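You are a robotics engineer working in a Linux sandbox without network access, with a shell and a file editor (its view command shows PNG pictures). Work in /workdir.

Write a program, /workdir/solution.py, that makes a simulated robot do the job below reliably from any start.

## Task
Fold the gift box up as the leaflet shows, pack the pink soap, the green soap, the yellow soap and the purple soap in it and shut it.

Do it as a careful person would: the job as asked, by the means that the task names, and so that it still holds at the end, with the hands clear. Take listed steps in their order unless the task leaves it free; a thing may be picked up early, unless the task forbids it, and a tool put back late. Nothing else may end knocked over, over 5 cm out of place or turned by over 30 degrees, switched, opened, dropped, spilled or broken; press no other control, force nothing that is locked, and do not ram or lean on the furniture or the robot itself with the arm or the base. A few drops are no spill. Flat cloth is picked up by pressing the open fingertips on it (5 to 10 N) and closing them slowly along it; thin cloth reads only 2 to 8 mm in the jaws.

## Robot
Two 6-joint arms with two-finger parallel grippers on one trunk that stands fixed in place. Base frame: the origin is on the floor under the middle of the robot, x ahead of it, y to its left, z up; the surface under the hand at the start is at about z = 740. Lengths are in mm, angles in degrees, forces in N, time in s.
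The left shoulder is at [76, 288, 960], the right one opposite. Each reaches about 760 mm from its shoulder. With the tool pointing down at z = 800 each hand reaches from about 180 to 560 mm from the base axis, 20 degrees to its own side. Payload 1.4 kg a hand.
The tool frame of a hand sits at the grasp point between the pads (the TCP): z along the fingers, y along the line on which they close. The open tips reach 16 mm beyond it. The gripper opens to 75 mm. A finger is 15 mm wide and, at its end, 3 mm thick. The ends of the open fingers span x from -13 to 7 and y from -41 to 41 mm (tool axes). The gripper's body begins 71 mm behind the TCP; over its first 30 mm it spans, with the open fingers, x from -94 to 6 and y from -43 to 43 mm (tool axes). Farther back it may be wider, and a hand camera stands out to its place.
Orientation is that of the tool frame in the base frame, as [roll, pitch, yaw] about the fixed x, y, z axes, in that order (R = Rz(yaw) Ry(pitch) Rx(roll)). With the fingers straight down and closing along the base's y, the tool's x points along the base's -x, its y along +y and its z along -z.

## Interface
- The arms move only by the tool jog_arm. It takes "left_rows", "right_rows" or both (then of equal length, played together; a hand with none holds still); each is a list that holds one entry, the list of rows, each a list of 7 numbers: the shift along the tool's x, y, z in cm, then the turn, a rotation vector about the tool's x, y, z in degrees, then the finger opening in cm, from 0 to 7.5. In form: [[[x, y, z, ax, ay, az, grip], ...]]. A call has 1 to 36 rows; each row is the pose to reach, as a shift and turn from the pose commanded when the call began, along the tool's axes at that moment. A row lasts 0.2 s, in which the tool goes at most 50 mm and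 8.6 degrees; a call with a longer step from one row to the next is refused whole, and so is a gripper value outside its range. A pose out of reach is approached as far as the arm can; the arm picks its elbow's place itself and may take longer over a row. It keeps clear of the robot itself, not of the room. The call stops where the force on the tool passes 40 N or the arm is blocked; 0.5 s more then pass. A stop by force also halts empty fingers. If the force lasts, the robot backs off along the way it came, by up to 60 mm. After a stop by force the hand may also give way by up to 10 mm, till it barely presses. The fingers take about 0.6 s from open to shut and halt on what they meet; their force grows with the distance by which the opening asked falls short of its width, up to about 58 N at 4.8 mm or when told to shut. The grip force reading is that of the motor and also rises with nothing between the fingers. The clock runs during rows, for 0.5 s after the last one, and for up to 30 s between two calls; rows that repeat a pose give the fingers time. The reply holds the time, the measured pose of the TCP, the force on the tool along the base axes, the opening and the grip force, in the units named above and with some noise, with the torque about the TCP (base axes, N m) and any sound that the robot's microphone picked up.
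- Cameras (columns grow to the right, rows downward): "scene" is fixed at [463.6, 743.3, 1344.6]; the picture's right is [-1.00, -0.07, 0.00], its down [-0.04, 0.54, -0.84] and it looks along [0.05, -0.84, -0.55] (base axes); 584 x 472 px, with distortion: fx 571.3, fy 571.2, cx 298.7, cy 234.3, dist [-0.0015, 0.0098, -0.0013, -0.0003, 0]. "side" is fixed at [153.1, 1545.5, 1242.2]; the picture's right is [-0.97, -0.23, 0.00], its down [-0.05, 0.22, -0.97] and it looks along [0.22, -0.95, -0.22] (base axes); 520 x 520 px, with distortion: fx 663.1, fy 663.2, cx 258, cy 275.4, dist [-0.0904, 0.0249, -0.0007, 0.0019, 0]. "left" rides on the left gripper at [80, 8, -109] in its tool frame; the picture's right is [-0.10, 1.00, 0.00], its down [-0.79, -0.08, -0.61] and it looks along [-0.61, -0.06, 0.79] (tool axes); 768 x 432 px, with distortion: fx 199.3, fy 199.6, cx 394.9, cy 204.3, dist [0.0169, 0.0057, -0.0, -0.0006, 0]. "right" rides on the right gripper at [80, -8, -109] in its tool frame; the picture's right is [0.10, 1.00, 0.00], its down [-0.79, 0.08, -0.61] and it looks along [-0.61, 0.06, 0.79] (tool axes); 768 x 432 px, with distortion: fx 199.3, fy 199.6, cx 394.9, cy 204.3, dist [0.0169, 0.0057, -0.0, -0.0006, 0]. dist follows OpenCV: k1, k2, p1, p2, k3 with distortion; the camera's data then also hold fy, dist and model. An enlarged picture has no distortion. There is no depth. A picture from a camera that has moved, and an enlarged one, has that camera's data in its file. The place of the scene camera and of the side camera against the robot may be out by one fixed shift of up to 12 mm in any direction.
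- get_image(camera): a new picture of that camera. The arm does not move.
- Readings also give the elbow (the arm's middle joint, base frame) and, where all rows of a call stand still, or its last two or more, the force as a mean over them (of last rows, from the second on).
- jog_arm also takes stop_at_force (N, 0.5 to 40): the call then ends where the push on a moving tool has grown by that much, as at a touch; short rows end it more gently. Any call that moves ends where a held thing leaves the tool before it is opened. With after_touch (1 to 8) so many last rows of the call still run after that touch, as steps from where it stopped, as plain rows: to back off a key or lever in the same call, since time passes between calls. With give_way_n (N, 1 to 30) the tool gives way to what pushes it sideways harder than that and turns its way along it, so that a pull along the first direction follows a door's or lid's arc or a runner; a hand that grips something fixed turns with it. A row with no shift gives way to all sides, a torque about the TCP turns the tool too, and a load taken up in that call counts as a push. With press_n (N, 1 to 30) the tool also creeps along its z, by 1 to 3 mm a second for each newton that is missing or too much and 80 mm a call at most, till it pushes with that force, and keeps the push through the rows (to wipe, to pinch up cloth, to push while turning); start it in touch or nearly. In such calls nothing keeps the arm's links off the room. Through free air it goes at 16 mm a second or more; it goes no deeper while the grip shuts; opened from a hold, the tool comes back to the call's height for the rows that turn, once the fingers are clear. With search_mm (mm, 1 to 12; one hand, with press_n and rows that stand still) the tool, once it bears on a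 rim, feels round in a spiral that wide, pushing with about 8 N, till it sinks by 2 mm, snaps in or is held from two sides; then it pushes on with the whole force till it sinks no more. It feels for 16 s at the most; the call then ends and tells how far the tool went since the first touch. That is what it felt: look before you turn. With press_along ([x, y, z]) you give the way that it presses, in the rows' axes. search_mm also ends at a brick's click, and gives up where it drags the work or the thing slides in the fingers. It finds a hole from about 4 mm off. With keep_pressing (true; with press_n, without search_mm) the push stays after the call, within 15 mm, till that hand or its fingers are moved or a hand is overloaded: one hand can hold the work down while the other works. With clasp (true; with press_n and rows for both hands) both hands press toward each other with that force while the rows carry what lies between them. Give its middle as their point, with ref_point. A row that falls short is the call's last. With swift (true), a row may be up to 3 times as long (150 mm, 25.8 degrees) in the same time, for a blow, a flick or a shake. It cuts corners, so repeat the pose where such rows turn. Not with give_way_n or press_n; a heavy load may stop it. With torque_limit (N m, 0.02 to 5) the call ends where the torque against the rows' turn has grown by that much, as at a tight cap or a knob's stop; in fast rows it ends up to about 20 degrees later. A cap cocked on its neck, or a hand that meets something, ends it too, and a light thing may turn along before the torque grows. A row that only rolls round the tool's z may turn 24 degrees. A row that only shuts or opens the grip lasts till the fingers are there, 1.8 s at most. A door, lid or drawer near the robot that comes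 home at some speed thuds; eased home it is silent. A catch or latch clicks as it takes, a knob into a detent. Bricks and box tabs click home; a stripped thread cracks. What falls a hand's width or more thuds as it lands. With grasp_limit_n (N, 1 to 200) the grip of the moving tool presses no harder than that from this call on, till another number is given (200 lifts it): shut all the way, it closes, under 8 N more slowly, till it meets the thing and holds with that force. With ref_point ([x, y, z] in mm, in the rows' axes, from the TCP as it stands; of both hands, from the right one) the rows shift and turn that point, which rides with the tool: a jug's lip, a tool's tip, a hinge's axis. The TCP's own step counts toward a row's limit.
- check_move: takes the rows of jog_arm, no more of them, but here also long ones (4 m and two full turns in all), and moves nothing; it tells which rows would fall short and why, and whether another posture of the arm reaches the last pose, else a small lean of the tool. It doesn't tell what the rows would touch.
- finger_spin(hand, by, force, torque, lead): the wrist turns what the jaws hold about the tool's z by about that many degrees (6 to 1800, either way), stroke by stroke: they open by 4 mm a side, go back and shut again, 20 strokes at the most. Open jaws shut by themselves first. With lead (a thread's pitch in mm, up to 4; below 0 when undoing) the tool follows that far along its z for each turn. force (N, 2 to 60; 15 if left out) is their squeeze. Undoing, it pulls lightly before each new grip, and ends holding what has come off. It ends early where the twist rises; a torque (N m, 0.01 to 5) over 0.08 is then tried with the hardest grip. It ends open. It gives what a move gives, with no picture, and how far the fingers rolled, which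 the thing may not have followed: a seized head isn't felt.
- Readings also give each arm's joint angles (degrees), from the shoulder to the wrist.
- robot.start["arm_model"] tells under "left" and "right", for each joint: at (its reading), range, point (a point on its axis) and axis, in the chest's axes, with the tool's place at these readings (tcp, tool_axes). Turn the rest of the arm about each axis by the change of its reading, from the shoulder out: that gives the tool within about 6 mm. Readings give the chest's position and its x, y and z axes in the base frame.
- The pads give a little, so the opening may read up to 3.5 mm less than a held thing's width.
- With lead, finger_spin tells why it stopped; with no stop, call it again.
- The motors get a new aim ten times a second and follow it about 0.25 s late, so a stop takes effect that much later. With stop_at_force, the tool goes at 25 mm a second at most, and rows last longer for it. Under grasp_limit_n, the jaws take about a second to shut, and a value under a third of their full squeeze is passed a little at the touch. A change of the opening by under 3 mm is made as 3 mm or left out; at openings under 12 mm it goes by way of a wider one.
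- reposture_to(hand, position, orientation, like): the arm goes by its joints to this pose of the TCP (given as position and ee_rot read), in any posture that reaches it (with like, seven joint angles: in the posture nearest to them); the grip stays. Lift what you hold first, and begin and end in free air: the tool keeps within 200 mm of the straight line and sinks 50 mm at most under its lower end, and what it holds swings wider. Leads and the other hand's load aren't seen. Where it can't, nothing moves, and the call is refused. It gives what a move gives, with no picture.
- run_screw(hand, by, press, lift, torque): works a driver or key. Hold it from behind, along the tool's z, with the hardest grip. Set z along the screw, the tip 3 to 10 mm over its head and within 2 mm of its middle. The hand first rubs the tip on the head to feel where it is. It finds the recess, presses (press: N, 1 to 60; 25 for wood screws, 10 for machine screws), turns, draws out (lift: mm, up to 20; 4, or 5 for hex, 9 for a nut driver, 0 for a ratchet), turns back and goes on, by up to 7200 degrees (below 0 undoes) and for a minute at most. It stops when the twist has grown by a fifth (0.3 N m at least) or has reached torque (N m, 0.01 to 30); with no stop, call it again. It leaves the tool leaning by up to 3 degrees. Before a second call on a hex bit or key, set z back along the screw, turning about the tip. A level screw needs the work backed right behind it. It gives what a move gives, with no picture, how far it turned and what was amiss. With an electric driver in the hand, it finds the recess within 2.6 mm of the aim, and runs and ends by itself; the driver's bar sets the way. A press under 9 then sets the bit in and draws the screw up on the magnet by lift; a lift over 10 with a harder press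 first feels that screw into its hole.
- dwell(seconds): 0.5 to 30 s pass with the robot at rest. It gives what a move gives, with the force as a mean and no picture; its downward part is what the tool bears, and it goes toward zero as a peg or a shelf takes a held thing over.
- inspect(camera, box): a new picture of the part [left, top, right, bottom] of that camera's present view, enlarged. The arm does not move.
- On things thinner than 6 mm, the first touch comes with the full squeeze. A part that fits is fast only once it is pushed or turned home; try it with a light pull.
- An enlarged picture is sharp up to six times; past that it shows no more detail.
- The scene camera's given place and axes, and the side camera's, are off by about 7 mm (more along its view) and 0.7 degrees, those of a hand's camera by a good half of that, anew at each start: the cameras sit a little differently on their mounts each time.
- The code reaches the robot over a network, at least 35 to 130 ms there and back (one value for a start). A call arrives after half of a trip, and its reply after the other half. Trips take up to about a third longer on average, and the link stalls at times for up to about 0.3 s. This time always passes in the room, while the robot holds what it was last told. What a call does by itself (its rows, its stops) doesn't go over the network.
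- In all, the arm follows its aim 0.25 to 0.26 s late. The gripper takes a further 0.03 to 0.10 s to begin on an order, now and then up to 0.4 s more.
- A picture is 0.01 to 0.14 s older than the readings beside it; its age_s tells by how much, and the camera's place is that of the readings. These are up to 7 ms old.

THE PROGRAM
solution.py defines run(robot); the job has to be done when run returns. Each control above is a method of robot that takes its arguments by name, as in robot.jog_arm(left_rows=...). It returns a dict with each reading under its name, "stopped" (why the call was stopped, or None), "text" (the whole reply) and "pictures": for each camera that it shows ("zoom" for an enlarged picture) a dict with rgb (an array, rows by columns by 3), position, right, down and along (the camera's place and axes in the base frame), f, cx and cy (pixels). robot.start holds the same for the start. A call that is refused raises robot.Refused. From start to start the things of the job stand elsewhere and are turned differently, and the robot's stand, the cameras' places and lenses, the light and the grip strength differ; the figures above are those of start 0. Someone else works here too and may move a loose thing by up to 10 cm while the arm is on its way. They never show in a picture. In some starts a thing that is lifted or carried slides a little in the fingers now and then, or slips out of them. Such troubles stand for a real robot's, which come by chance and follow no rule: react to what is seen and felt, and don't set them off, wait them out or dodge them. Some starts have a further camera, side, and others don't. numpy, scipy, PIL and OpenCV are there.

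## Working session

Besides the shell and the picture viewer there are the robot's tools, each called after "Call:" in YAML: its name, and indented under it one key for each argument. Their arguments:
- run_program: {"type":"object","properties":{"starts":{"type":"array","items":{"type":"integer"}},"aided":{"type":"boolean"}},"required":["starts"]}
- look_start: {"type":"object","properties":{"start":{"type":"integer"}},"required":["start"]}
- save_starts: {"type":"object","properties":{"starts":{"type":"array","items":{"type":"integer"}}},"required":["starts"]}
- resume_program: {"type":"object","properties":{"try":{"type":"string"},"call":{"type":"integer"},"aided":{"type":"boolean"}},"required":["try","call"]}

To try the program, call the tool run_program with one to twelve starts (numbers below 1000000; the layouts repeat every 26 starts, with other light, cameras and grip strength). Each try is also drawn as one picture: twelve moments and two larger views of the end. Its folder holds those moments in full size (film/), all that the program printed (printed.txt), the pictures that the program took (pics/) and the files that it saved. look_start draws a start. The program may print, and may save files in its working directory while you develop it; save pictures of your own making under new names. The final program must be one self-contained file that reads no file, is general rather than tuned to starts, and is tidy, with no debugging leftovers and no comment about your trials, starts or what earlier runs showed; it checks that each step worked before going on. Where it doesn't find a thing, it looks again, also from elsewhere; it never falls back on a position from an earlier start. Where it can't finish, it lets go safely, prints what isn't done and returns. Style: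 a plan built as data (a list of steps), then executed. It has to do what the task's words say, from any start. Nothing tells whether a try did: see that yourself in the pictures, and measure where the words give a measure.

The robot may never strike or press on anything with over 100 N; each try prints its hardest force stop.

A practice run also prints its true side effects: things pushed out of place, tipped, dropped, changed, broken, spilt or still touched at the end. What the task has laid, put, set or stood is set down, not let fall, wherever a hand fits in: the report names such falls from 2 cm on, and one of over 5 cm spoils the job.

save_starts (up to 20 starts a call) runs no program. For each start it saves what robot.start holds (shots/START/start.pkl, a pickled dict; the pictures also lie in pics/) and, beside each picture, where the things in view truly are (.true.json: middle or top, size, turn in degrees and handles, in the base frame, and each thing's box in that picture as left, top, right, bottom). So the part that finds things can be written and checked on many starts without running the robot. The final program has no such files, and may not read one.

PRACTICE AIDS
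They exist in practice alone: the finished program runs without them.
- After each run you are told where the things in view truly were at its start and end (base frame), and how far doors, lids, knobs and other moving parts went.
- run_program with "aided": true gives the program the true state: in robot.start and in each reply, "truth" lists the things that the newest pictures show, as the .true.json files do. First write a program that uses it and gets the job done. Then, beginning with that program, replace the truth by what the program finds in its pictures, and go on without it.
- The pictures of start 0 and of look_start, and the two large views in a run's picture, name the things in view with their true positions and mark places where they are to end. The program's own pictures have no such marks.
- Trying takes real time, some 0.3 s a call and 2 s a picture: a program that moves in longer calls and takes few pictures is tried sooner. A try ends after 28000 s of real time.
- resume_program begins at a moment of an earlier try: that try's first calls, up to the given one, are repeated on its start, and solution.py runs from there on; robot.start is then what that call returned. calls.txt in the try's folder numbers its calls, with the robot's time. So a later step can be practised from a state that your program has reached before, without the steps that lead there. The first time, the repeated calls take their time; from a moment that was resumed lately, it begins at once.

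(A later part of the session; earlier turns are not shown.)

```bash
cd /workdir && cat src/f_work.py
```

```text
# ---------------------------------------------------------------- looking and getting about

FLAT = dict.fromkeys(NAMES, 0.0)
ROUGH, CALIBRATED = (12, 3.0), (1.5, 0.2)  # the slack of a hand's camera
PARKING = [vec(out, *reach, lean, roll) for out in (-60, -40, -22)  # joint angles
           for reach in ((10, 92, 68), (-14, 118, 66)) for lean in (90, 115)
           for roll in range(-90, 91, 45)]


class Sighting:
    """Where a hand's camera was seen to be against the blank, and what the joints read."""

    def __init__(self, arm, view, pose, information):
        self.arm, self.joints = arm, arm.joints
        self.eye, self.axes, self.pose = view.eye, view.axes, pose
        spread = np.linalg.inv(information + np.eye(6) / 100) + np.diag([0.4] * 3 + [0.01] * 3)
        self.whiten = np.linalg.inv(np.linalg.cholesky(spread))

    def miss(self, pose):
        """By how many standard deviations the arm's model misses it if the blank lies so."""
        eye, axes = self.arm.true_camera(self.joints)
        (origin, turn), (seen_origin, seen_turn) = placement(pose), placement(self.pose)
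        back = seen_turn @ turn.T
        return self.whiten @ np.r_[seen_origin + back @ (eye - origin) - self.eye,
                                   rotation_vector(back @ axes @ self.axes.T)]


class Workplace(Body):
    """The robot, with what it knows of the box and the table."""

    def __init__(self, robot):
        super().__init__(robot)
        pictures = robot.start['pictures']
        self.lenses = {name: {**picture, 'rgb': picture['rgb'][..., :0]}
                       for name, picture in pictures.items()}
        self.scene, self.scene_slack = camera_pose(pictures['scene']), (7, 0.7)
        self.hand_slack = ROUGH
        self.box = self.table = None
        self.soaps = {}  # where the top of each soap was last seen
        self.packed = {}  # where in the box frame those lie that are within its walls
        self.laid = set()  # the soaps that have been set down by hand since they were last taken up
        self.borrowed = {}  # from where an arm has taken the soap that it holds
        self.parked = set()
        self.tries, self.setbacks = Counter(), Counter()

    def camera(self, arm=None, aim=None):
        """The scene camera, or an arm's camera as it stands or would stand at an aim."""
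        if not arm:
            return Camera(self.lenses['scene'], *self.scene)
        joints = arm.joints_at(aim)[0] if aim else arm.joints
        return Camera(self.lenses[arm.name], *arm.true_camera(joints))

    def view(self, arm=None, points=None):
        """A picture from an arm's or the scene camera, framing some points if it sees them."""
        camera = self.camera(arm)
        balls = np.vstack([each.balls(each.actual().but(gap=each.gap)) for each in self.arms])
        low, high = ZERO[:2], camera.size
        if points is not None:
            pixels = camera.pixels(points[camera.sees(points, balls)])
            if len(pixels) < 0.08 * len(points):
                return None
            margin = 15 + 0.12 * np.ptp(pixels, axis=0).max()
            low, high = np.maximum(pixels.min(0) - margin, 0), np.minimum(pixels.max(0) + margin, high)
        reply = self.robot.inspect(camera=arm.name if arm else 'scene',
                                   box=[int(edge) for edge in (*low, *high)])
        picture = reply['pictures']['zoom']
        if arm:
            view = View(picture, *arm.true_camera(arm.joints_behind(picture)), balls, self.hand_slack)
        else:
            view = View(picture, *self.scene, balls, self.scene_slack)
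        dev.view(self, view, arm, picture, balls)  #D
        return view

    def views(self, points=None):
        return [view for arm in (None, *self.arms) if (view := self.view(arm, points))]

    def clearance(self, arm, aim):
        """How far an arm at an aim stays from the other, its limits, the box and all around."""
        other, balls = self.other(arm), arm.balls(aim, PADDING)
        gaps = [apart(balls, other.balls(other.aim, PADDING)) - 8, 8 * (arm.spare(aim) + 2)]
        if self.table:
            gaps.append(self.table.clearance(balls[:, :3], balls[:, 3]).min())
            gaps.append(apart(balls, np.pad(self.box.points(), ((0, 0), (0, 1)))))
        return min(gaps)

    def travel(self, arm, goal):
        """Take a hand through free air to a goal, as clear of everything as its ends allow."""
        def clearance(way):
            halves = [start.toward(end, 0.5) for start, end in zip(way[:-2], way[1:-1])]
            return min(self.clearance(arm, aim) for aim in way[:-1] + halves)

        options = []
        for height in (60, 85, 120, 160, 210, 260):
            way = arm.arc(goal, height)
            options.append((clearance(way), way))
            if options[-1][0] > 20:
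                break
        room, way = max(options, key=lambda option: option[0])
        if room < min(0, self.clearance(arm, arm.aim), self.clearance(arm, goal)) - 6:
            raise Setback(f'the {arm.name} hand has no free way')
        self.parked.discard(arm.name)
        self.move({arm: way + [goal]}, step=40, turn=7.5)

    def lower_first(self, goals):
        """The arms by the room that they have above them, at their goals or where they are."""
        def headroom(arm):
            own, others = (goals.get(each, each.aim) for each in (arm, self.other(arm)))
            return apart(arm.balls(own.shifted(80 * UP)), self.other(arm).balls(others))

        return sorted(self.arms, key=headroom)

    def park(self, *arms):
        """Put arms aside where they hide least from the scene camera and see most themselves."""
        points = self.box.points() if self.box else MAP[45:75:4, 90:150:4].reshape(-1, 3)

        def merit(arm, aim):
            balls = arm.balls(aim)
            return (2 * self.camera().sees(points, balls).mean()
                    + self.camera(arm, aim).sees(points, balls).mean()
                    + min(self.clearance(arm, aim), 40) / 10)

        for arm in self.lower_first({})[::-1]:
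            if arm in arms and arm.name not in self.parked:
                self.travel(arm, max(map(arm.aim_at, PARKING), key=lambda aim: merit(arm, aim)))
                self.parked.add(arm.name)

    def withdraw(self):
        """Let go of whatever the hands touch and put the arms aside, as far as that goes."""
        for arm in self.arms:
            with suppress(Setback):
                self.put_back(arm)
            with suppress(Setback):
                if self.table and arm.name not in self.parked:
                    self.let_go(arm, min(75, arm.gap + 25))
        for arm in self.arms * 2:
            with suppress(Setback):
                self.park(arm)

    def viewpoints(self, arm, points, count, seed=0):
        """Unlike poses from which a hand's camera sees the points well, in a short round."""
        poses = []
        for values in np.random.default_rng(seed).uniform(
                [280, -250, 805, 0, 0, 0], [580, 450, 920, 360, 35, 360], (2000, 6)):
            aim = Aim(values[:3], leaning(*values[3:]), 75)
            if arm.spare(aim) > 8 and self.clearance(arm, aim) > 35:
                camera = self.camera(arm, aim)
                seen = camera.sees(points, arm.balls(aim)).mean()
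                poses.append((seen - norm(camera.eye - points.mean(0)) / 700, arm.joints_at(aim)[0]))
        poses = [joints for _, joints in sorted(poses, key=lambda pose: -pose[0])[:6 * count]]
        chosen = [arm.joints]
        for _ in range(min(count, len(poses))):
            distances = norm((np.array(poses)[:, None] - chosen) * [2, 1.5, 1.5, 1.5, 1.5, 0.5])
            chosen.append(poses.pop(distances.min(1).argmax()))
        here, aims = chosen.pop(0), []
        while chosen:
            here = chosen.pop(abs(np.array(chosen) - here).max(1).argmin())
            aims.append(arm.aim_at(here))
        return aims

    def look_from_elsewhere(self, points, seed):
        arm = min(self.arms, key=lambda arm: norm(arm.base - points.mean(0)))
        self.park(self.other(arm))
        for aim in self.viewpoints(arm, points, 1, seed):
            self.travel(arm, aim)

    def look(self, *loose, moving_on=True):
        """Bring the box's model up to date; loose lists the folds that it may now have.

        If the pictures leave doubt, the hands make room and look from other sides.
        """
        for attempt in range(6):
            views = self.views(self.box.points() if attempt < 3 else None)
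            box, lead = tracked(self.box, views, loose)
            if lead < 0 and attempt > 1:
                box, lead = tracked(searched(self.box.angles, views)[0], views, loose)
            sure = lead > max(3, 9 - 2 * attempt)
            dev.looked(self, box, sure, views, loose)  #D
            if sure or not moving_on:
                self.box = box
                return sure
            if len(self.parked) < 2 and not attempt:
                self.park(*self.arms)
            else:
                self.look_from_elsewhere(self.box.points(), attempt)
        raise Stuck('the box cannot be made out')

    def spot_soaps(self, middle, reach):
        """Note the soaps that show round a place, as the nearest camera sees them."""
        found = {}
        for view in sorted(self.views(square(middle, reach, 10).reshape(-1, 3)),
                           key=lambda view: -norm(view.eye[:2] - middle[:2])):
            found.update(soaps_in(view, middle, reach))
        origin, axes = placement(self.box.pose)
        for colour, top in found.items():
            self.soaps[colour], self.packed[colour] = top, ((top - origin) @ axes)[:2]
            if (abs(self.packed[colour] - [0, 2]) > [83, 54]).any():
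                del self.packed[colour]
        dev.spotted(self, found)  #D
        return found

    def find_soap(self, colour):
        """Look for a soap where it is likely to be, then all over the table, then from elsewhere."""
        tiles = MAP[25:125:25, 25:175:25].reshape(-1, 3)
        tiles = tiles[self.table.footing(tiles) > -60]
        in_box = placement(self.box.pose)[0]

        def likely():
            others = [top for name, top in self.soaps.items() if name not in self.packed]
            return self.soaps.get(colour, np.mean(others or [in_box], axis=0))

        for attempt, target in enumerate([None, None, None, in_box, *tiles[::2]]):
            place = likely()
            squares = [(place, 55), *((tile, 110) for tile in tiles[norm(tiles - place).argsort()])]
            if any(colour in self.spot_soaps(*each) for each in squares):
                return
            if len(self.parked) < 2 and not attempt:
                self.park(*self.arms)
            else:
                target = likely() if target is None else target
                self.look_from_elsewhere(square(target, 70, 10).reshape(-1, 3), attempt)
        raise Stuck(f'the {colour} soap is nowhere to be seen')

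    def holds_soap(self, arm):
        return arm.name in self.borrowed and abs(arm.gap - 2 * SOAP_RADIUS) < 7

    def take_up(self, arm, aim):
        self.borrowed[arm.name] = aim
        arm.aim = aim
        self.move({arm: [aim] * 6}, grasp_limit_n=14)
        dev.soap('gripped', self, arm)  #D
        self.move({arm: [arm.lifted(aim, 65)]})
        if not self.holds_soap(arm):
            raise Setback('there is no soap between the fingers')

    def set_down(self, arm, aim, leeway=np.inf):
        self.move({arm: [aim.shifted(UP * 12)]})
        self.move({arm: [aim] * 2}, step=5)
        dev.soap('lowered', self, arm)  #D
        if arm.actual(TIP).point[2] > aim.point[2] + leeway:
            raise Setback('something is under the soap')
        del self.borrowed[arm.name]
        self.move({arm: [aim.but(gap=RELEASING)] * 2}, grasp_limit_n=200)
        self.move({arm: [arm.lifted(arm.aim, 85)]})

    def put_back(self, arm):
        """Set a soap that is still in the hand down where it came from."""
        if self.holds_soap(arm):
            aim = self.borrowed[arm.name]
            arm.aim = arm.aim.but(point=arm.actual(TIP).point, at=TIP, gap=HOLDING)
            self.travel(arm, arm.lifted(aim, 60))
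            self.set_down(arm, aim)
        self.borrowed.pop(arm.name, None)

    def survey(self):
        """Find the flat blank and chart the table around it."""
        views = self.views()
        box, _ = refined(searched(FLAT, views)[0], views, COARSE)
        due, shown = support(box, views)
        if shown.sum() < max(100, 0.5 * due.sum()):
            self.parked.clear()
            self.park(*self.arms)
            raise Setback('the blank is not in sight')
        self.box, self.table = box, Table(views, box)

    def sightings(self, arm, views):
        """Look at the blank from many sides; each view gives the camera's place against it."""
        found = []
        for aim in self.viewpoints(arm, self.box.points(), 12):
            try:
                self.travel(arm, aim)
            except Setback:
                continue
            view = self.view(arm)
            swivel(view, self.box)
            box, information = refined(self.box, [view], COARSE)
            due, shown = support(box, [view])
            if shown.sum() > max(80, 0.65 * due.sum()):
                found.append(Sighting(arm, view, box.pose, information))
                views.append(view)
        self.park(arm)
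        if len(found) < 6:
            raise Setback(f'the {arm.name} camera saw the blank too seldom')
        return found

    def calibrate(self):
        """Find the errors of both arms and of the scene camera from pictures of the blank."""
        def misses(values):
            for arm, errors in zip(self.arms, values[3:].reshape(2, 4, 6)):
                arm.offset, arm.sag, arm.mount, arm.foot = USUAL_ERRORS + ERROR_SPREAD * errors
            pose = self.box.pose + values[:3]
            return np.r_[values[3:], np.ravel([sighting.miss(pose) for sighting in found])]

        self.survey()
        self.park(*self.arms)
        views = []
        found = self.sightings(self.arms[0], views) + self.sightings(self.arms[1], views)
        values = least_squares(misses, np.zeros(51), loss='soft_l1', f_scale=2).x
        good = norm(misses(values)[48:].reshape(-1, 6)) < 6
        dev.log('calibrated', self.box.pose + values[:3] - dev.truth_pose(), len(found), np.sort(norm(misses(values)[48:].reshape(-1, 6)))[[len(found) // 2, -3, -2, -1]], 'worst', abs(values[3:]).max(), abs(values[3:]).argmax())  #D
        found = list(itertools.compress(found, good))
        values = least_squares(misses, values).x
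        misses(values)
        for arm in self.arms:
            arm.aim = arm.actual()
        if np.count_nonzero(~good) > 2:
            raise Setback('the blank has moved meanwhile')
        self.box, self.hand_slack = Box(self.box.pose + values[:3], FLAT), CALIBRATED
        for view, sighting in zip(itertools.compress(views, good), found):
            view.eye, view.axes = sighting.arm.true_camera(sighting.joints)
        self.calibrate_scene()
        self.table = Table([*itertools.compress(views, good), *self.views()], self.box)

    def get_ready(self):
        for _ in range(3):
            with suppress(Setback):
                return self.calibrate()
        raise Stuck('the blank cannot be made out')

    def calibrate_scene(self):
        view = self.view(None, self.box.points())
        if view:
            refined(self.box, [view], COARSE, pose_slack=0.01)
            due, shown = support(self.box, [view])
            dev.log('scene', view.eye - self.scene[0], due.sum(), shown.sum())  #D
            if shown.sum() > max(150, 0.6 * due.sum()):
                self.scene, self.scene_slack = (view.eye, view.axes), (1.0, 0.05)
```

```bash
cd /workdir && cat src/d_vision.py src/c_box.py
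```

```text
# ---------------------------------------------------------------- seeing the box

EVERY_EDGE = np.ones(len(EDGE_PANEL), bool)
CORNERS = np.vstack(OUTLINES)
CORNER_PANEL = np.repeat(np.arange(len(NAMES)), [len(outline) for outline in OUTLINES])
CORNER_STARTS = np.cumsum([len(outline) for outline in OUTLINES])[:-1]
COARSE, FINE = (30, 20, 12, 8, 5, 3, 2), (10, 7, 5, 3, 2)  # how far off edges are sought, in turn
SHRINK = 3  # silhouettes are compared in pictures this much smaller


def camera_pose(picture):
    u, _, v = np.linalg.svd(np.stack([picture[key] for key in ('right', 'down', 'along')], 1))
    return vec(*picture['position']), u @ v


def sample(image, pixels, outside=0):
    grid = np.asarray(pixels, np.float32)
    values = cv2.remap(image, grid.reshape(-1, 1, 2) if grid.ndim == 2 else grid, None,
                       cv2.INTER_LINEAR, borderValue=outside)
    return values.reshape(grid.shape[:-1] + image.shape[2:])


class Camera:
    """A pinhole camera at a place in the base frame."""

    def __init__(self, picture, eye, axes):
        self.eye, self.axes = eye, axes
        self.focal = picture['f']
        self.centre = vec(picture['cx'], picture['cy'])
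        self.size = vec(*picture['rgb'].shape[1::-1])

    def depth(self, points):
        return (points - self.eye) @ self.axes[:, 2]

    def pixels(self, points):
        local = (points - self.eye) @ self.axes
        flat = local[..., :2] / np.maximum(local[..., 2:], 10)
        return np.clip(flat * self.focal + self.centre, -9000, 9000)

    def covers(self, points):
        pixels = self.pixels(points)
        return (self.depth(points) > 20) & ((pixels > 2) & (pixels < self.size - 3)).all(-1)

    def sees(self, points, balls):
        """Which points lie in the picture and behind none of the balls."""
        rays, middles = points - self.eye, balls[:, :3] - self.eye
        along = rays / norm(rays)[:, None] @ middles.T
        behind = (along > 0) & (norm(middles) ** 2 - along ** 2 < (balls[:, 3] + 5) ** 2)
        behind &= (norm(middles) > 1.5 * balls[:, 3]) & (along < norm(rays)[:, None])
        return self.covers(points) & ~behind.any(1)

    def on_level(self, pixels, height):
        """Where the rays through some pixels meet a level plane."""
        rays = (pixels - self.centre) / self.focal @ self.axes[:, :2].T + self.axes[:, 2]
        return self.eye + rays * (height - self.eye[2]) / np.minimum(rays[..., 2:], -1e-3)


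class View(Camera):
    """An enlarged picture with the robot masked out.

    slack is by how many mm and degrees its camera may lie off the given place.
    """

    def __init__(self, picture, eye, axes, balls, slack):
        super().__init__(picture, eye, axes)
        self.slack = np.repeat(slack, 3)
        self.rgb = cv2.GaussianBlur(picture['rgb'].astype(np.float32), (0, 0), 0.7)
        self.clear = (picture['rgb'].max(2) > 0).astype(np.float32)
        self.mask_out(balls)
        red, green, blue = np.moveaxis(self.rgb, 2, 0)
        glare = np.clip((red - 232) / 16, 0, 1) * np.clip((blue - green + 6) / 5, 0, 1)
        red = red + glare * np.maximum(1.22 * green - red, 0)
        level = cv2.blur(cv2.dilate(red, np.ones((9, 9), np.uint8)), (5, 5)) + 25
        self.shades = np.dstack([np.maximum((red - green) / level, -0.06), red / level,
                                 cv2.erode(self.clear, np.ones((3, 3), np.uint8))])
        pink = (red - green - np.maximum(green - blue, 0)) / (red + 25)
        self.pink = cv2.resize(np.clip((pink - 0.06) / 0.06, -1, 1) * self.clear, None,
                               fx=1 / SHRINK, fy=1 / SHRINK, interpolation=cv2.INTER_AREA)

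    def mask_out(self, balls):
        turn = np.radians(np.arange(0, 360, 30))[:, None]
        for *middle, radius in balls:
            ray = middle - self.eye
            if norm(ray) > 1.5 * radius and self.depth(vec(*middle)) > -radius / 2:
                x, y, _ = tool_axes(ray, self.axes @ vec(0.8, 0.6, 0)).T
                rim = self.pixels(middle + (1.1 * radius + 3) * (np.cos(turn) * x + np.sin(turn) * y))
                cv2.fillConvexPoly(self.clear, cv2.convexHull(rim.astype(np.int32)), 0)

    def silhouette(self, panels):
        axes, origins = panels
        corners = np.einsum('nij,nj->ni', axes[CORNER_PANEL], CORNERS) + origins[CORNER_PANEL]
        pixels = np.rint(((self.pixels(corners) + 0.5) / SHRINK - 0.5) * 8).astype(np.int32)
        mask = np.zeros(self.pink.shape, np.uint8)
        for outline in np.split(pixels, CORNER_STARTS):
            cv2.fillPoly(mask, [outline], 1, shift=3)
        return mask

    def overlap(self, panels):
        """The pink less the other area within the box's outline, in units of 150 square mm."""
        pixel = SHRINK * (self.eye[2] - TABLE) / max(0.5, -self.axes[2, 2]) / self.focal
        return self.pink[self.silhouette(panels) > 0].sum() * pixel ** 2 / 150

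    def hidden(self, panels, points, own):
        axes, origins = panels
        eye = np.einsum('kji,kj->ki', axes, self.eye - origins)[:, None]
        rays = (points - self.eye) @ axes
        part = (np.sign(eye[..., 2]) * CARD / 2 - eye[..., 2]) / (rays[..., 2] + 1e-9)
        panel = np.arange(len(NAMES))[:, None]
        covers = panel_at(eye + rays * part[..., None]) == panel
        before = (part > 0) & (part < 1 - 2.5 / norm(points - self.eye))
        return (covers & before & (panel != own)).any(0)

    def edges(self, panels, chosen, reach, steps):
        """Look for the chosen edges of the box within `reach` mm of where they should be.

        For each edge point in sight this gives its index, its place, the direction across it,
        the pixels per mm there, and how far off and how clearly an edge shows.
        """
        axes, origins = panels
        height = ((self.eye - origins) * axes[:, :, 2]).sum(1)
        face = np.sign(height)
        crease = EDGE_NEIGHBOUR >= 0
        index = np.flatnonzero(chosen & (~crease | (face[EDGE_PANEL] < face[EDGE_NEIGHBOUR])))
        panel = EDGE_PANEL[index]
        flat = EDGE_POINT[index] + EDGE_OUT[index] * crease[index, None] * 0.8
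        flat[:, 2] = face[panel] * CARD / 2
        points = np.einsum('nij,nj->ni', axes[panel], flat) + origins[panel]
        out = np.einsum('nij,nj->ni', axes[panel], EDGE_OUT[index])
        across = np.cross(points - self.eye, np.cross(axes[panel, :, 2], out))
        across *= (np.sign((across * out).sum(1)) / norm(across))[:, None]
        pixels, normals = self.pixels(points), across @ self.axes[:, :2] / self.focal
        scale = 1 / (np.maximum(self.depth(points), 1) * norm(normals) + 1e-9)
        normals /= norm(normals)[:, None] + 1e-9
        keep = self.covers(points) & (abs(height[panel]) > 0.12 * norm(points - self.eye))
        if keep.any():
            keep[keep] = sample(self.clear, pixels[keep]) > 0.99
            keep[keep] = ~self.hidden(panels, points[keep], panel[keep])
        if reach > 7 and keep.any():
            beyond = pixels[keep, None] + (normals * scale[:, None])[keep, None] * [[6], [reach]]
            keep[keep] = ~sample(self.silhouette(panels), beyond / SHRINK).any(1)
        if not keep.any():
            return None
        pixels, normals, scale = pixels[keep, None], normals[keep, None], scale[keep]
        span = np.maximum(reach * scale, 1.5)[:, None]
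        places = np.linspace(-1, 1, 2 * steps + 1)
        half = np.maximum(1.0, span / steps)
        inner, outer = (sample(self.shades, pixels + normals * (span * places + d)[..., None])
                        for d in (-half, half))
        fall = inner - outer
        strength = np.maximum(fall[..., 0], 0.35 * abs(fall[..., 1]))
        strength *= (inner[..., 0] > 0.06) & (np.minimum(inner[..., 2], outer[..., 2]) > 0.99)
        best = (strength * (1 - 0.15 * places ** 2)).argmax(1)
        clarity = np.minimum(strength[np.arange(len(best)), best] / 0.11, 1)
        return index[keep], points[keep], across[keep], scale, places[best] * span[:, 0] / scale, clarity


def likeness(box, views, chosen=EVERY_EDGE):
    """How well the pictures bear a box out, by its outline and by the chosen edges."""
    panels, total = box.panels(), 0.0
    for view in views:
        total += view.overlap(panels)
        found = view.edges(panels, chosen, 1.6, 2) if chosen.any() else None
        if found:
            total += (found[-1] - 0.4).sum()
    return total


def support(box, views):
    """For each panel, how many of its edge points should be in sight and how many show."""
    due, shown = np.zeros((2, len(NAMES)))
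    for view in views:
        found = view.edges(box.panels(), EVERY_EDGE, 1.6, 3)
        if found:
            np.add.at(due, EDGE_PANEL[found[0]], 1)
            np.add.at(shown, EDGE_PANEL[found[0]], found[-1] > 0.55)
    return due, shown


def climbed(value, start, scale):
    """The nearest maximum of a function of three numbers, by steps that begin at their scale."""
    moves = np.vstack([np.diag(scale), -np.diag(scale)])
    best, step = value(start), 1.0
    while step > 0.1:
        values = [value(start + move * step) for move in moves]
        if max(values) > best:
            start, best = start + moves[np.argmax(values)] * step, max(values)
        else:
            step /= 2
    return start


def slid(box, views):
    """Slide and turn a box until its outline covers the most pink."""
    def value(pose):
        moved = Box(pose, box.angles)
        return likeness(moved, views, ~EVERY_EDGE) - 0.1 * moved.distance(box)

    return Box(climbed(value, box.pose, [24, 24, 9.6]), box.angles)


def swivel(view, box):
    """Turn the camera of a view until the box's outline covers the most pink."""
    axes, panels = view.axes, box.panels()

    def value(turn):
        view.axes = axes @ rot(turn)
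        return view.pink[view.silhouette(panels) > 0].sum() - 3 * norm(turn)

    view.axes = axes @ rot(climbed(value, ZERO, [3, 3, 3]))


def searched(angles, views):
    """The likeliest places of a box anywhere on the table."""
    boxes = [Box(vec(*pose), angles) for pose in itertools.product(
        range(260, 720, 65), range(-150, 450, 65), range(-180, 180, 30))]
    boxes.sort(key=lambda box: -likeness(box, views, ~EVERY_EDGE))
    boxes = [slid(box, views) for box in boxes[:10]]
    return sorted(boxes, key=lambda box: -likeness(box, views, ~EVERY_EDGE))


def edges_of(names):
    """The edges that move with any of these creases."""
    return MOVED_BY[:, [INDEX[name] for name in names]].any(1)[EDGE_PANEL]


def refined(box, views, reaches, pose_slack=30.0, chosen=EVERY_EDGE):
    """Fit the box, and each camera within its slack, to the edges in the pictures.

    Creases that have never been folded stay flat. The cameras are moved in place.
    Also gives the information matrix of the last camera.
    """
    count = 3 + len(NAMES)
    slack = np.concatenate([[pose_slack] * 3, [5 if box.angles[name] else 1e-6 for name in NAMES],
                            *(view.slack for view in views)])
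    total = np.zeros(len(slack))
    for reach in reaches:
        axes, origins = panels = box.panels()
        hinge_axes = np.einsum('kij,kj->ki', axes, CREASE_AXES) * np.pi / 180
        hinges = np.einsum('kij,kj->ki', axes, CREASE_POINTS) + origins
        rows, misses, noises = [np.zeros((0, len(slack)))], [[]], [[]]
        for k, view in enumerate(views):
            found = view.edges(panels, chosen, reach, 14)
            if found:
                index, points, across, scale, miss, _ = (part[found[-1] > 0.5] for part in found)
                row = np.zeros((len(index), len(slack)))
                row[:, :2] = across[:, :2]
                row[:, 2] = np.cross(points - origins[0], across)[:, 2] * np.pi / 180
                swing = np.cross(hinge_axes, points[:, None] - hinges)
                row[:, 3:count] = (swing * across[:, None]).sum(2) * MOVED_BY[EDGE_PANEL[index]]
                row[:, count + 6 * k:][:, :6] = -np.c_[
                    across, np.cross(points - view.eye, across) * np.pi / 180]
                rows.append(row)
                misses.append(miss)
                noises.append(np.hypot(0.4 / scale, 0.2 + reach / 8))
        rows, misses, noises = map(np.concatenate, (rows, misses, noises))
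        change = np.zeros(len(slack))
        for width in (4, 2.5, 2):
            weights = 1 / (1 + ((misses - rows @ change) / noises / width) ** 2) ** 2 / noises ** 2 / 4
            information = rows.T @ (rows * weights[:, None])
            change = np.linalg.solve(information + np.diag(slack ** -2.0),
                                     rows.T @ (weights * misses) - total / slack ** 2)
        total += change
        box = Box(box.pose + change[:3], {name: box.angles[name] and box.angles[name] + turn
                                          for name, turn in zip(NAMES, change[3:])})
        for view, shift in zip(views, change[count:].reshape(-1, 6)):
            view.eye, view.axes = view.eye + shift[:3], rot(shift[3:]) @ view.axes
    return box, information[-6:, -6:]


def any_angle(name):
    """All the folds that one crease may have."""
    return [{name: angle} for angle in np.arange(1, 131, 3.0)]


def swept(box, views, folds):
    """Try some folds in turn. Also tells by how much the best beats all unlike it."""
    names, angles = list(folds[0]), np.array([list(fold.values()) for fold in folds])
    values = np.array([likeness(box.bent(fold), views, edges_of(names)) for fold in folds])
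    values -= np.minimum(abs(angles - [box.angles[name] for name in names]).max(1) / 12, 3)
    best = values.argmax()
    return box.bent(folds[best]), values[best] - values[abs(angles - angles[best]).max(1) > 14].max()


def tracked(box, views, loose):
    """Fit the box anew, with one out of each loose list of folds.

    Also tells by how much these folds beat the others; that is below 0 if nothing fits.
    """
    steady = ~edges_of([name for folds in loose for name in folds[0]])
    cameras = [(view.eye, view.axes) for view in views]
    for start, reaches in ((box, FINE), (slid(box, views), COARSE)):
        for view, camera in zip(views, cameras):
            view.eye, view.axes = camera
        found, _ = refined(start, views, reaches, chosen=steady)
        leads = []
        for folds in loose:
            found, lead = swept(found, views, folds)
            leads.append(lead)
        found, _ = refined(found, views, FINE[1:])
        due, shown = support(found, views)
        dev.fit = '%d %.2f %s' % (due.sum(), shown.sum() / max(1, due.sum()), np.round(leads).astype(int))  #D
        if shown.sum() > max(60, 0.55 * due.sum()):
            return found, min(leads, default=np.inf)
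    return box, -1


# ---------------------------------------------------------------- the box

CARD = 2.8
RIM = 51.0  # the height of the rolled front wall


def mirrored(outline):
    return [(-x, y) for x, y in outline[::-1]]


def symmetric(half):
    return half + mirrored(half)


SIDE = [(86.5, -59), (134.7, -59), (134.7, 59), (86.5, 59)]
FRONT_EAR = [(89.9, -59), (89.9, -118.7), (122.9, -118.7), (132.8, -98.7), (132.8, -59)]
BACK_EAR = [(132.8, 59), (132.8, 94.1), (122.9, 113.8), (89.9, 113.8), (89.9, 59)]
WING = [(82, 116.4), (89.5, 117.8), (97.9, 123), (106.2, 131.8), (114.2, 144.1),
        (122.2, 160.4), (122.2, 201), (82, 216.8)]
SLOT = [(29.3, -57.6), (29.3, -53.1), (66, -53.1), (66, -57.6)]

# name: (the panel it hangs on, a point of its crease, the crease's axis, its flat outline)
PANELS = {
    'base': (None, ZERO, X, symmetric([(86.5, -61.6), (86.5, 61.6)])),
    'front wall': ('base', -61.6 * Y, -X, symmetric([(88.1, -110.3), (88.1, -66), (86.6, -61.6)])),
    'wall top': ('front wall', -109.7 * Y, -X, symmetric([(83.7, -116.5), (84, -110.3)])),
    'inner wall': ('wall top', -116.5 * Y, -X, symmetric([
        (31, -163.5), (32.8, -166.5), (63.6, -166.5), (65.3, -163.5), (81, -163.5),
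        (83.7, -116.5)])),
    'back wall': ('base', 61.6 * Y, X, symmetric([(86.6, 61.6), (86.6, 110.6)])),
    'lid': ('back wall', 109.6 * Y, X, symmetric([(83, 110.6), (83, 223.6)])),
    'flap': ('lid', 222.6 * Y, X, symmetric([(77.3, 223.6), (65.7, 262.9)])),
    'right side': ('base', 86.5 * X, -Y, SIDE),
    'left side': ('base', -86.5 * X, Y, mirrored(SIDE)),
    'right front ear': ('right side', -58.3 * Y, -X, FRONT_EAR),
    'left front ear': ('left side', -58.3 * Y, -X, mirrored(FRONT_EAR)),
    'right back ear': ('right side', 58.1 * Y, X, BACK_EAR),
    'left back ear': ('left side', 58.1 * Y, X, mirrored(BACK_EAR)),
    'right wing': ('lid', 81.9 * X, -Y, WING),
    'left wing': ('lid', -81.9 * X, Y, mirrored(WING)),
}
NAMES = list(PANELS)
INDEX = {name: k for k, name in enumerate(NAMES)}
OUTLINES = [np.array([(x, y, 0) for x, y in panel[3]]) for panel in PANELS.values()]
CREASE_POINTS = np.array([panel[1] for panel in PANELS.values()])
CREASE_AXES = np.array([panel[2] for panel in PANELS.values()])


def ancestry():
    """Which creases (columns) move each panel (rows)."""
    moved = np.zeros((len(NAMES), len(NAMES)), bool)
    for k, (parent, *_) in enumerate(PANELS.values()):
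        if parent:
            moved[k] = moved[INDEX[parent]]
            moved[k, k] = True
    return moved


def blank_chart():
    """The panel at each quarter millimetre of the flat blank, or -1."""
    chart = np.full((2400, 1200), -1, np.int16)
    for k, outline in enumerate(OUTLINES):
        cv2.fillPoly(chart, [np.rint(outline[:, :2] * 4 + [600, 1200]).astype(np.int32)], k)
    return chart


MOVED_BY = ancestry()
CHART = blank_chart()


def panel_at(flat):
    column = np.clip(flat[..., 0] * 4 + 600.5, 0, 1199).astype(int)
    return CHART[np.clip(flat[..., 1] * 4 + 1200.5, 0, 2399).astype(int), column]


def edge_samples(spacing=4.0):
    """Points along all edges: their panel, flat place, outward direction and neighbour."""
    slots = [(0, np.array([(x, y, 0) for x, y in slot])) for slot in (SLOT, mirrored(SLOT))]
    samples = []
    for k, outline in [*enumerate(OUTLINES), *slots]:
        for start, end in zip(outline, np.roll(outline, -1, axis=0)):
            length = norm(end - start)
            along = (end - start) / length
            out = np.cross(along, UP)
            count = int((length - 1) / spacing)
            for part in (np.arange(count) + 0.5) / max(count, 1):
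                point = start + along * (1.5 + part * (length - 3))
                beyond = int(panel_at(point + out * 1.2))
                samples.append((k, point, out, -1 if beyond == k else beyond))
    return [np.array(column) for column in zip(*samples)]


EDGE_PANEL, EDGE_POINT, EDGE_OUT, EDGE_NEIGHBOUR = edge_samples()


def face_samples(spacing=14):
    """Points all over the blank and their panels."""
    flat = np.array([(x, y, 0.0) for x in range(-133, 134, spacing)
                     for y in range(-160, 262, spacing)])
    panel = panel_at(flat)
    return panel[panel >= 0], flat[panel >= 0]


FACE_PANEL, FACE_POINT = face_samples()


def folded(angles):
    """Axes and origin of each panel in the box frame; flat points lie in the card's middle."""
    axes, origins = [np.eye(3)], [UP * CARD / 2]
    for name in NAMES[1:]:
        parent, point, axis, _ = PANELS[name]
        turn = rot(axis * angles.get(name, 0.0))
        axes.append(axes[INDEX[parent]] @ turn)
        origins.append(origins[INDEX[parent]] + axes[INDEX[parent]] @ (point - turn @ point))
    return np.array(axes), np.array(origins)


def panel_frame(angles, name):
    axes, origins = folded(angles)
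    return axes[INDEX[name]], origins[INDEX[name]]


@dataclass(frozen=True, eq=False)
class Box:
    """Where the box lies (x, y, yaw) and how far each crease is folded."""
    pose: np.ndarray
    angles: dict

    def bent(self, angles):
        return Box(self.pose, {**self.angles, **angles})

    def panels(self):
        origin, turn = placement(self.pose)
        axes, origins = folded(self.angles)
        return turn @ axes, origins @ turn.T + origin

    def points(self):
        """Points along all edges and over all faces."""
        axes, origins = self.panels()
        panel, flat = np.r_[EDGE_PANEL[::3], FACE_PANEL], np.r_[EDGE_POINT[::3], FACE_POINT]
        return np.einsum('nij,nj->ni', axes[panel], flat) + origins[panel]

    def distance(self, other):
        """How far the card's farthest points lie from where they do at the other pose."""
        shift = self.pose - other.pose
        return norm(shift[:2]) + 3 * abs(wrapped(shift[2]))
```

```bash
cd /workdir && sed -n 1,330p src/h_folding.py
```

```text
# ---------------------------------------------------------------- the steps of the folding

# Points on the outside of two closed fingers, from their end; the first four are its corners.
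NIB = np.array([(x, side * (2.5 + 0.18 * back), -back) for back in range(0, 48, 3)
                for side in (-1, 1) for x in (-6 - 0.85 * back, 6)])
TILTS = list(itertools.product((90, 270), range(-30, 31, 10)))  # (closing, tilt) for leaning()


def sign_of(name):
    return 1 if name.startswith('right') else -1


def curl_of(box):
    return box.angles['wall top'] + box.angles['inner wall']


def is_rolled(box):
    return box.angles['front wall'] > 80 and curl_of(box) > 160


def contact(angles, name, place, axes):
    """With closed fingers ending by a place on a panel, the point of them that touches it."""
    nib = NIB @ axes.T @ panel_frame(angles, name)[0]
    on_panel = panel_at(nib + vec(*place, 0)) == INDEX[name]
    on_panel[:4] = True
    return nib[on_panel][nib[on_panel, 2].argmax()]


def touching(angles, name, place, axes, push=0.0, off=0.0):
    """Closed fingers that push on the outside of a panel, or keep so far off it."""
    turn, origin = panel_frame(angles, name)
    depth = CARD / 2 + off + contact(angles, name, place, axes)[2]
    return Aim(origin + turn @ vec(*place, -depth), axes, force=push * turn[:, 2])


def standing(point, axes, push=0.0):
    """Closed fingers that press down on a level spot."""
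    return Aim(point - UP * (NIB[:4] @ axes[2]).min(), axes, force=-UP * push)


def above(aim, height):
    return aim.unloaded().shifted(UP * height)


def front_grip(x, closing, tilt):
    """Fingers shut on the rolled front wall."""
    return Aim(vec(x, -58.3, 22), leaning(0, 0, closing, tilt))


def side_grip(side, along, tilt, flip, angle=88.0):
    """Fingers shut on a side that stands at an angle, as deep as the ears let their slanted edges."""
    axes, origin = panel_frame({side: angle}, side)
    c, s = cos_sin(tilt)
    aim = Aim(ZERO, tool_axes(axes @ vec(-sign_of(side) * c, s, 0), axes[:, 2])).flipped(flip)
    toward = -np.sign(aim.axes[1, 0])
    out = max(112, 136 - (50 - toward * along) * np.tan(np.radians(49 + toward * tilt)))
    return aim.shifted(origin + axes @ vec(out * sign_of(side), along, 0))


def side_ways(box, side, places=(0,), tilts=(0, -15, 15, -30, 30), more=lambda grip: []):
    ways = []
    for detail in itertools.product([side], places, tilts, (False, True)):
        grip, upright = side_grip(*detail, box.angles[side]).but(gap=35), side_grip(*detail)
        cost = 0.1 * abs(detail[2] - tilts[0]) + 0.25 * (upright.point[2] - 27)
        ways.append(Way(cost, [grip.drawn_back(45), grip, *more(upright)], detail))
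    return ways


def take_side(work, hand):
    """Grip a side and stand it upright."""
    hand.grasp(side_grip(*hand.way.detail, work.box.angles[hand.way.detail[0]]))
    grip = side_grip(*hand.way.detail)
    hand.follow(grip)
    if hand.arm.gap > 7:
        raise Setback('the side is not between the fingers')
    return grip


class Step:
    """A step of the plan.

    done() tells whether it still needs doing. options() lists how it could be done, each
    as the ways of one hand, or of a hand before and a hand behind the box. act() does it
    with the hands at the first aims of their ways, and leaves them clear of the box.
    loose has lists of the folds that the box may have afterwards, whether it works or not.
    """
    loose = ()
    most_tries = 5
    in_turn = False  # whether the later steps of its stage have to wait for it

    def prepare(self, work):
        """Find out what options() needs to know."""

    def fetch(self, work, *hands):
        """Take up what the hands are to bring to the box."""

    def check(self, work):
        """See what has come of a try."""
        work.look(*self.loose)


@dataclass(frozen=True, eq=False)
class Slide(Step):
    """Slide the box through some poses, by a side if one stands and else by pressing on it."""
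    turning: bool
    poses: np.ndarray = None

    def options(self, work):
        if self.turning:
            return [([way for side in ('left side', 'right side') if work.box.angles[side] > 55
                      for way in side_ways(work.box, side)],)]
        tips = [standing(vec(0, along, CARD), leaning(toward, 15, closing), 8)
                for along in (25,) for toward in range(0, 360, 90) for closing in range(0, 360, 90)]
        return [([Way(0, [above(tip, 30), tip], (tip,)) for tip in tips],)]

    def act(self, work, hand):
        shifts = np.unwrap(self.poses - self.poses[0], period=360, axis=0)
        shifts[1:-1] = (shifts[:-2] + shifts[1:-1] + shifts[2:]) / 3
        poses = work.box.pose + shifts
        if self.turning:
            grip = take_side(work, hand)
            way = [grip.placed(*placement(pose)) for pose in poses]
        else:
            tip, = hand.way.detail
            hand.press(tip)
            way = []
            for pose, heading in zip(poses, np.gradient(poses, axis=0)):
                aim = tip.placed(*placement(pose))
                way.append(aim.but(force=aim.force + 4.4 * heading / norm(heading)))
        work.move({hand.arm: way})
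        work.box = Box(poses[-1], work.box.angles)
        hand.let_go(30 if self.turning else 0)


@dataclass(frozen=True)
class Pinch(Step):
    """Crease a panel that hangs on one which lies on the table.

    One fingertip pins the lying panel while the other pushes the edge in and up. Card
    springs back, so this takes several strokes; the last folds it as far as `over`.
    """
    name: str
    along: float
    length: float
    squeeze: float
    over: float
    rest: float
    most_tries = 10

    def __str__(self):
        return f'fold the {self.name} up'

    @property
    def loose(self):
        return [any_angle(self.name)]

    def done(self, work):
        return work.box.angles[self.name] >= self.rest

    def aim(self, flip, inset, lean, gap, press=0.0, outer=0.0, told=None, inward=0.0):
        """The inner tip on the card, inset from the crease, and the outer raised by the lean."""
        _, crease, axis, _ = PANELS[self.name]
        out = np.cross(UP, axis)
        c, s = cos_sin(lean)
        return Aim(crease + Y * self.along - out * inset + UP * CARD,
                   tool_axes(out * s - UP * c, out * c + UP * s), told or gap, TIP - Y * gap / 2,
                   -UP * (press + outer) - out * inward,
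                   np.cross(out * gap, -UP * outer) / 1000).flipped(flip)

    def stance(self, angle):
        """How far out and how high the panel's edge is, and where the inner tip goes."""
        c, s = cos_sin(angle)
        out = max(self.length * c, 0) + CARD / 2 * s
        return out, self.length * s, min(69 - out, self.length + 16)

    def forces(self, effort=1.0):
        """Squeeze, press on the inner tip and push toward it."""
        squeeze = self.squeeze * effort
        return squeeze, 10 + 1.08 * squeeze, 0.36 * squeeze

    def folding(self, flip, inset, angle):
        """The outer tip on the face of the panel, which is folded over to an angle."""
        _, press, inward = self.forces()
        c, s = cos_sin(angle)
        radius = min(28, 0.45 * inset + 3)
        x, z = inset + radius * c + CARD / 2 * s, radius * s - CARD / 2 * (1 + c)
        gap = np.hypot(x, z)
        return self.aim(flip, inset, np.degrees(np.arctan2(z, x)), gap, 0.8 * press,
                        told=gap - 2, inward=inward / 2)

    def options(self, work):
        _, height, inset = self.stance(work.box.angles[self.name])
        _, press, inward = self.forces()
        ways = []
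        for flip in (False, True):
            aims = [self.aim(flip, inset, lean, 75, press, inward=inward) for lean in (-2, 22)]
            last = self.folding(flip, max(inset, self.stance(55)[2]), 125)
            ways.append(Way(0, [above(aims[0], height + 15), *aims, last], (flip,)))
        return [(ways,)]

    def act(self, work, hand):
        def aim(*values, **more):
            return self.aim(*hand.way.detail, inset, *values, **more)

        def spanning(lean):
            c, s = cos_sin(lean)
            gap = inset * c + np.sqrt(max(0, self.length ** 2 - (height + inset * s + CARD / 2) ** 2))
            return aim(lean, gap, press, told=gap - 15, inward=inward)

        before = work.box.angles[self.name]
        out, height, inset = self.stance(before)
        squeeze, press, inward = self.forces((1, 1.15, 0.9, 1.3)[work.setbacks[self] % 4])
        hand.press(aim(-2, 75, 9, 9))
        dev.note('down', hand)  #D
        hand.tie(aim(-2, 75), turn=True)
        if before < 40:
            hand.follow(aim(-2, 75, press, 3), *[aim(-2, 72, press, 3, 60, inward)] * 3,
                        grasp_limit_n=squeeze + 2)
            dev.note('squeezed', hand, (self.name,))  #D
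            gap = min(75, hand.arm.gap + 1.5)
            inset = gap - out
            hand.tie(aim(-2, gap))
            hand.follow(*map(spanning, np.linspace(0, 22, 12)), grasp_limit_n=squeeze)
            if before > 14:
                gap = (inset + 4) / cos_sin(22)[0]
                hand.follow(aim(22, gap, press, told=gap - 2, inward=inward), step=4)
        else:
            upright = aim(8, inset + 8, 0.8 * press, told=inset + 6, inward=inward / 2)
            over = [self.folding(*hand.way.detail, inset, angle)
                    for angle in np.linspace(min(115, self.over), self.over, 5)]
            hand.follow(upright, *over, grasp_limit_n=16, step=6)
        work.wait(3)
        dev.note('held', hand, (self.name,))  #D
        hand.tie(aim(21, hand.arm.gap))
        hand.follow(aim(21, 75, 0.6 * press), grasp_limit_n=200, step=4)
        hand.tie(aim(21, 75))
        hand.follow(aim(21, 75), above(aim(10, 75), 65), step=25)


@dataclass(frozen=True)
class Ear(Step):
    """Sweep an ear in as far as `over` with closed fingers while the other hand holds the box.

    That bends a free side out, so the fingers then push it upright again.
    """
    name: str
    over: float
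    rest: float

    def __str__(self):
        return f'fold the {self.name} in'

    @property
    def side(self):
        return PANELS[self.name][0]

    @property
    def loose(self):
        return [any_angle(self.name)]

    @property
    def end(self):
        return -1 if 'front' in self.name else 1

    def done(self, work):
        return work.box.angles[self.name] >= self.rest and work.box.angles[self.side] >= 72

    def spot(self, box, angle):
        """The folds at which the ear is met at an angle, and the place on it to push."""
        side = np.interp(angle, [0, 10, 90, 150, 165], [box.angles[self.side], 84, 82, 76, 71])
        place = (sign_of(self.name) * np.interp(angle, [30, 120], [104, 114]),
                 self.end * np.interp(angle, [0, 70], [110 - 2 * self.end, 100]))
        return {self.name: angle, self.side: 87 if is_rolled(box) else side}, self.name, place

    def sweep(self, box, axes, count):
        begin = box.angles[self.name]
        aims = [touching(*self.spot(box, angle), axes) for angle in np.linspace(begin, self.over, count)]
        near = touching(*self.spot(box, begin), axes, off=10)
        return [above(near, 50), near, *aims]

    def nudge(self, box, axes):
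        upright = touching({self.side: 94}, self.side, (124 * sign_of(self.name), 25 * self.end), axes, 3)
        near = upright.unloaded().shifted(vec(42 * sign_of(self.name), 0, -5))
        return [] if is_rolled(box) else [near, upright]

    def leverage(self, box, axes, angle):
        """How much a push tips the side over for what it folds the ear."""
        angles, name, place = self.spot(box, angle)
        angles[self.side] = 87 if angle < 90 else angles[self.side]
        x, y = abs(contact(angles, name, place, axes)[:2] + place)
        return (x - 86.5) / (y - 58)

    def options(self, work):
        box, sweeps = work.box, []
        for toward, lean, closing in itertools.product(range(0, 360, 45), (12, 24), range(0, 360, 45)):
            axes = leaning(toward, lean, closing)
            early, later, last = (self.leverage(box, axes, angle) for angle in (5, 25, self.over))
            cost = 8 * last + 0.1 * lean + (0 if is_rolled(box) else 25 * max(early, later))
            sweeps.append((cost, axes))
        least = min(cost for cost, _ in sweeps)
        sweeps = [Way(cost - least, self.sweep(box, axes, 3) + self.nudge(box, axes), (axes,))
                  for cost, axes in sweeps if cost < least + 9]
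        return [(sweeps, self.holds(box))[::-self.end]]

    def holds(self, box):
        """The ways to pin the far end of the blank, or to grip the front wall once it is rolled."""
        if is_rolled(box):
            grips = [front_grip(-50 * sign_of(self.name), *detail) for detail in TILTS]
            return [Way(0.1 * abs(tilt), [grip.but(gap=35).drawn_back(50), grip], (grip,))
                    for grip, (_, tilt) in zip(grips, TILTS)]
        ways = []
        for off, lean, closing in itertools.product((-40, 0, 40), (10, 25), range(0, 360, 45)):
            pin = standing(vec(0, -128 * self.end, CARD), leaning(off - 90 * self.end, lean, closing), 20)
            ways.append(Way(0.03 * abs(off), [above(pin, 30), pin], (pin,)))
        return ways

    def act(self, work, *hands):
        sweeper, holder = hands[::-self.end]
        (axes,), (hold,) = sweeper.way.detail, holder.way.detail
        (holder.grasp if is_rolled(work.box) else holder.press)(hold)
        if work.box.angles[self.name] < self.rest + 4:
            aims = self.sweep(work.box, axes, 14)
            sweeper.follow(*aims[:2], step=15)
            sweeper.follow(*aims[2:4], step=5)
            sweeper.follow(*aims[4:])
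            work.wait(3)
            dev.note('swept', sweeper, (self.name, self.side))  #D
            back = [touching(*self.spot(work.box, angle), axes) for angle in np.linspace(self.over, 80, 8)]
```

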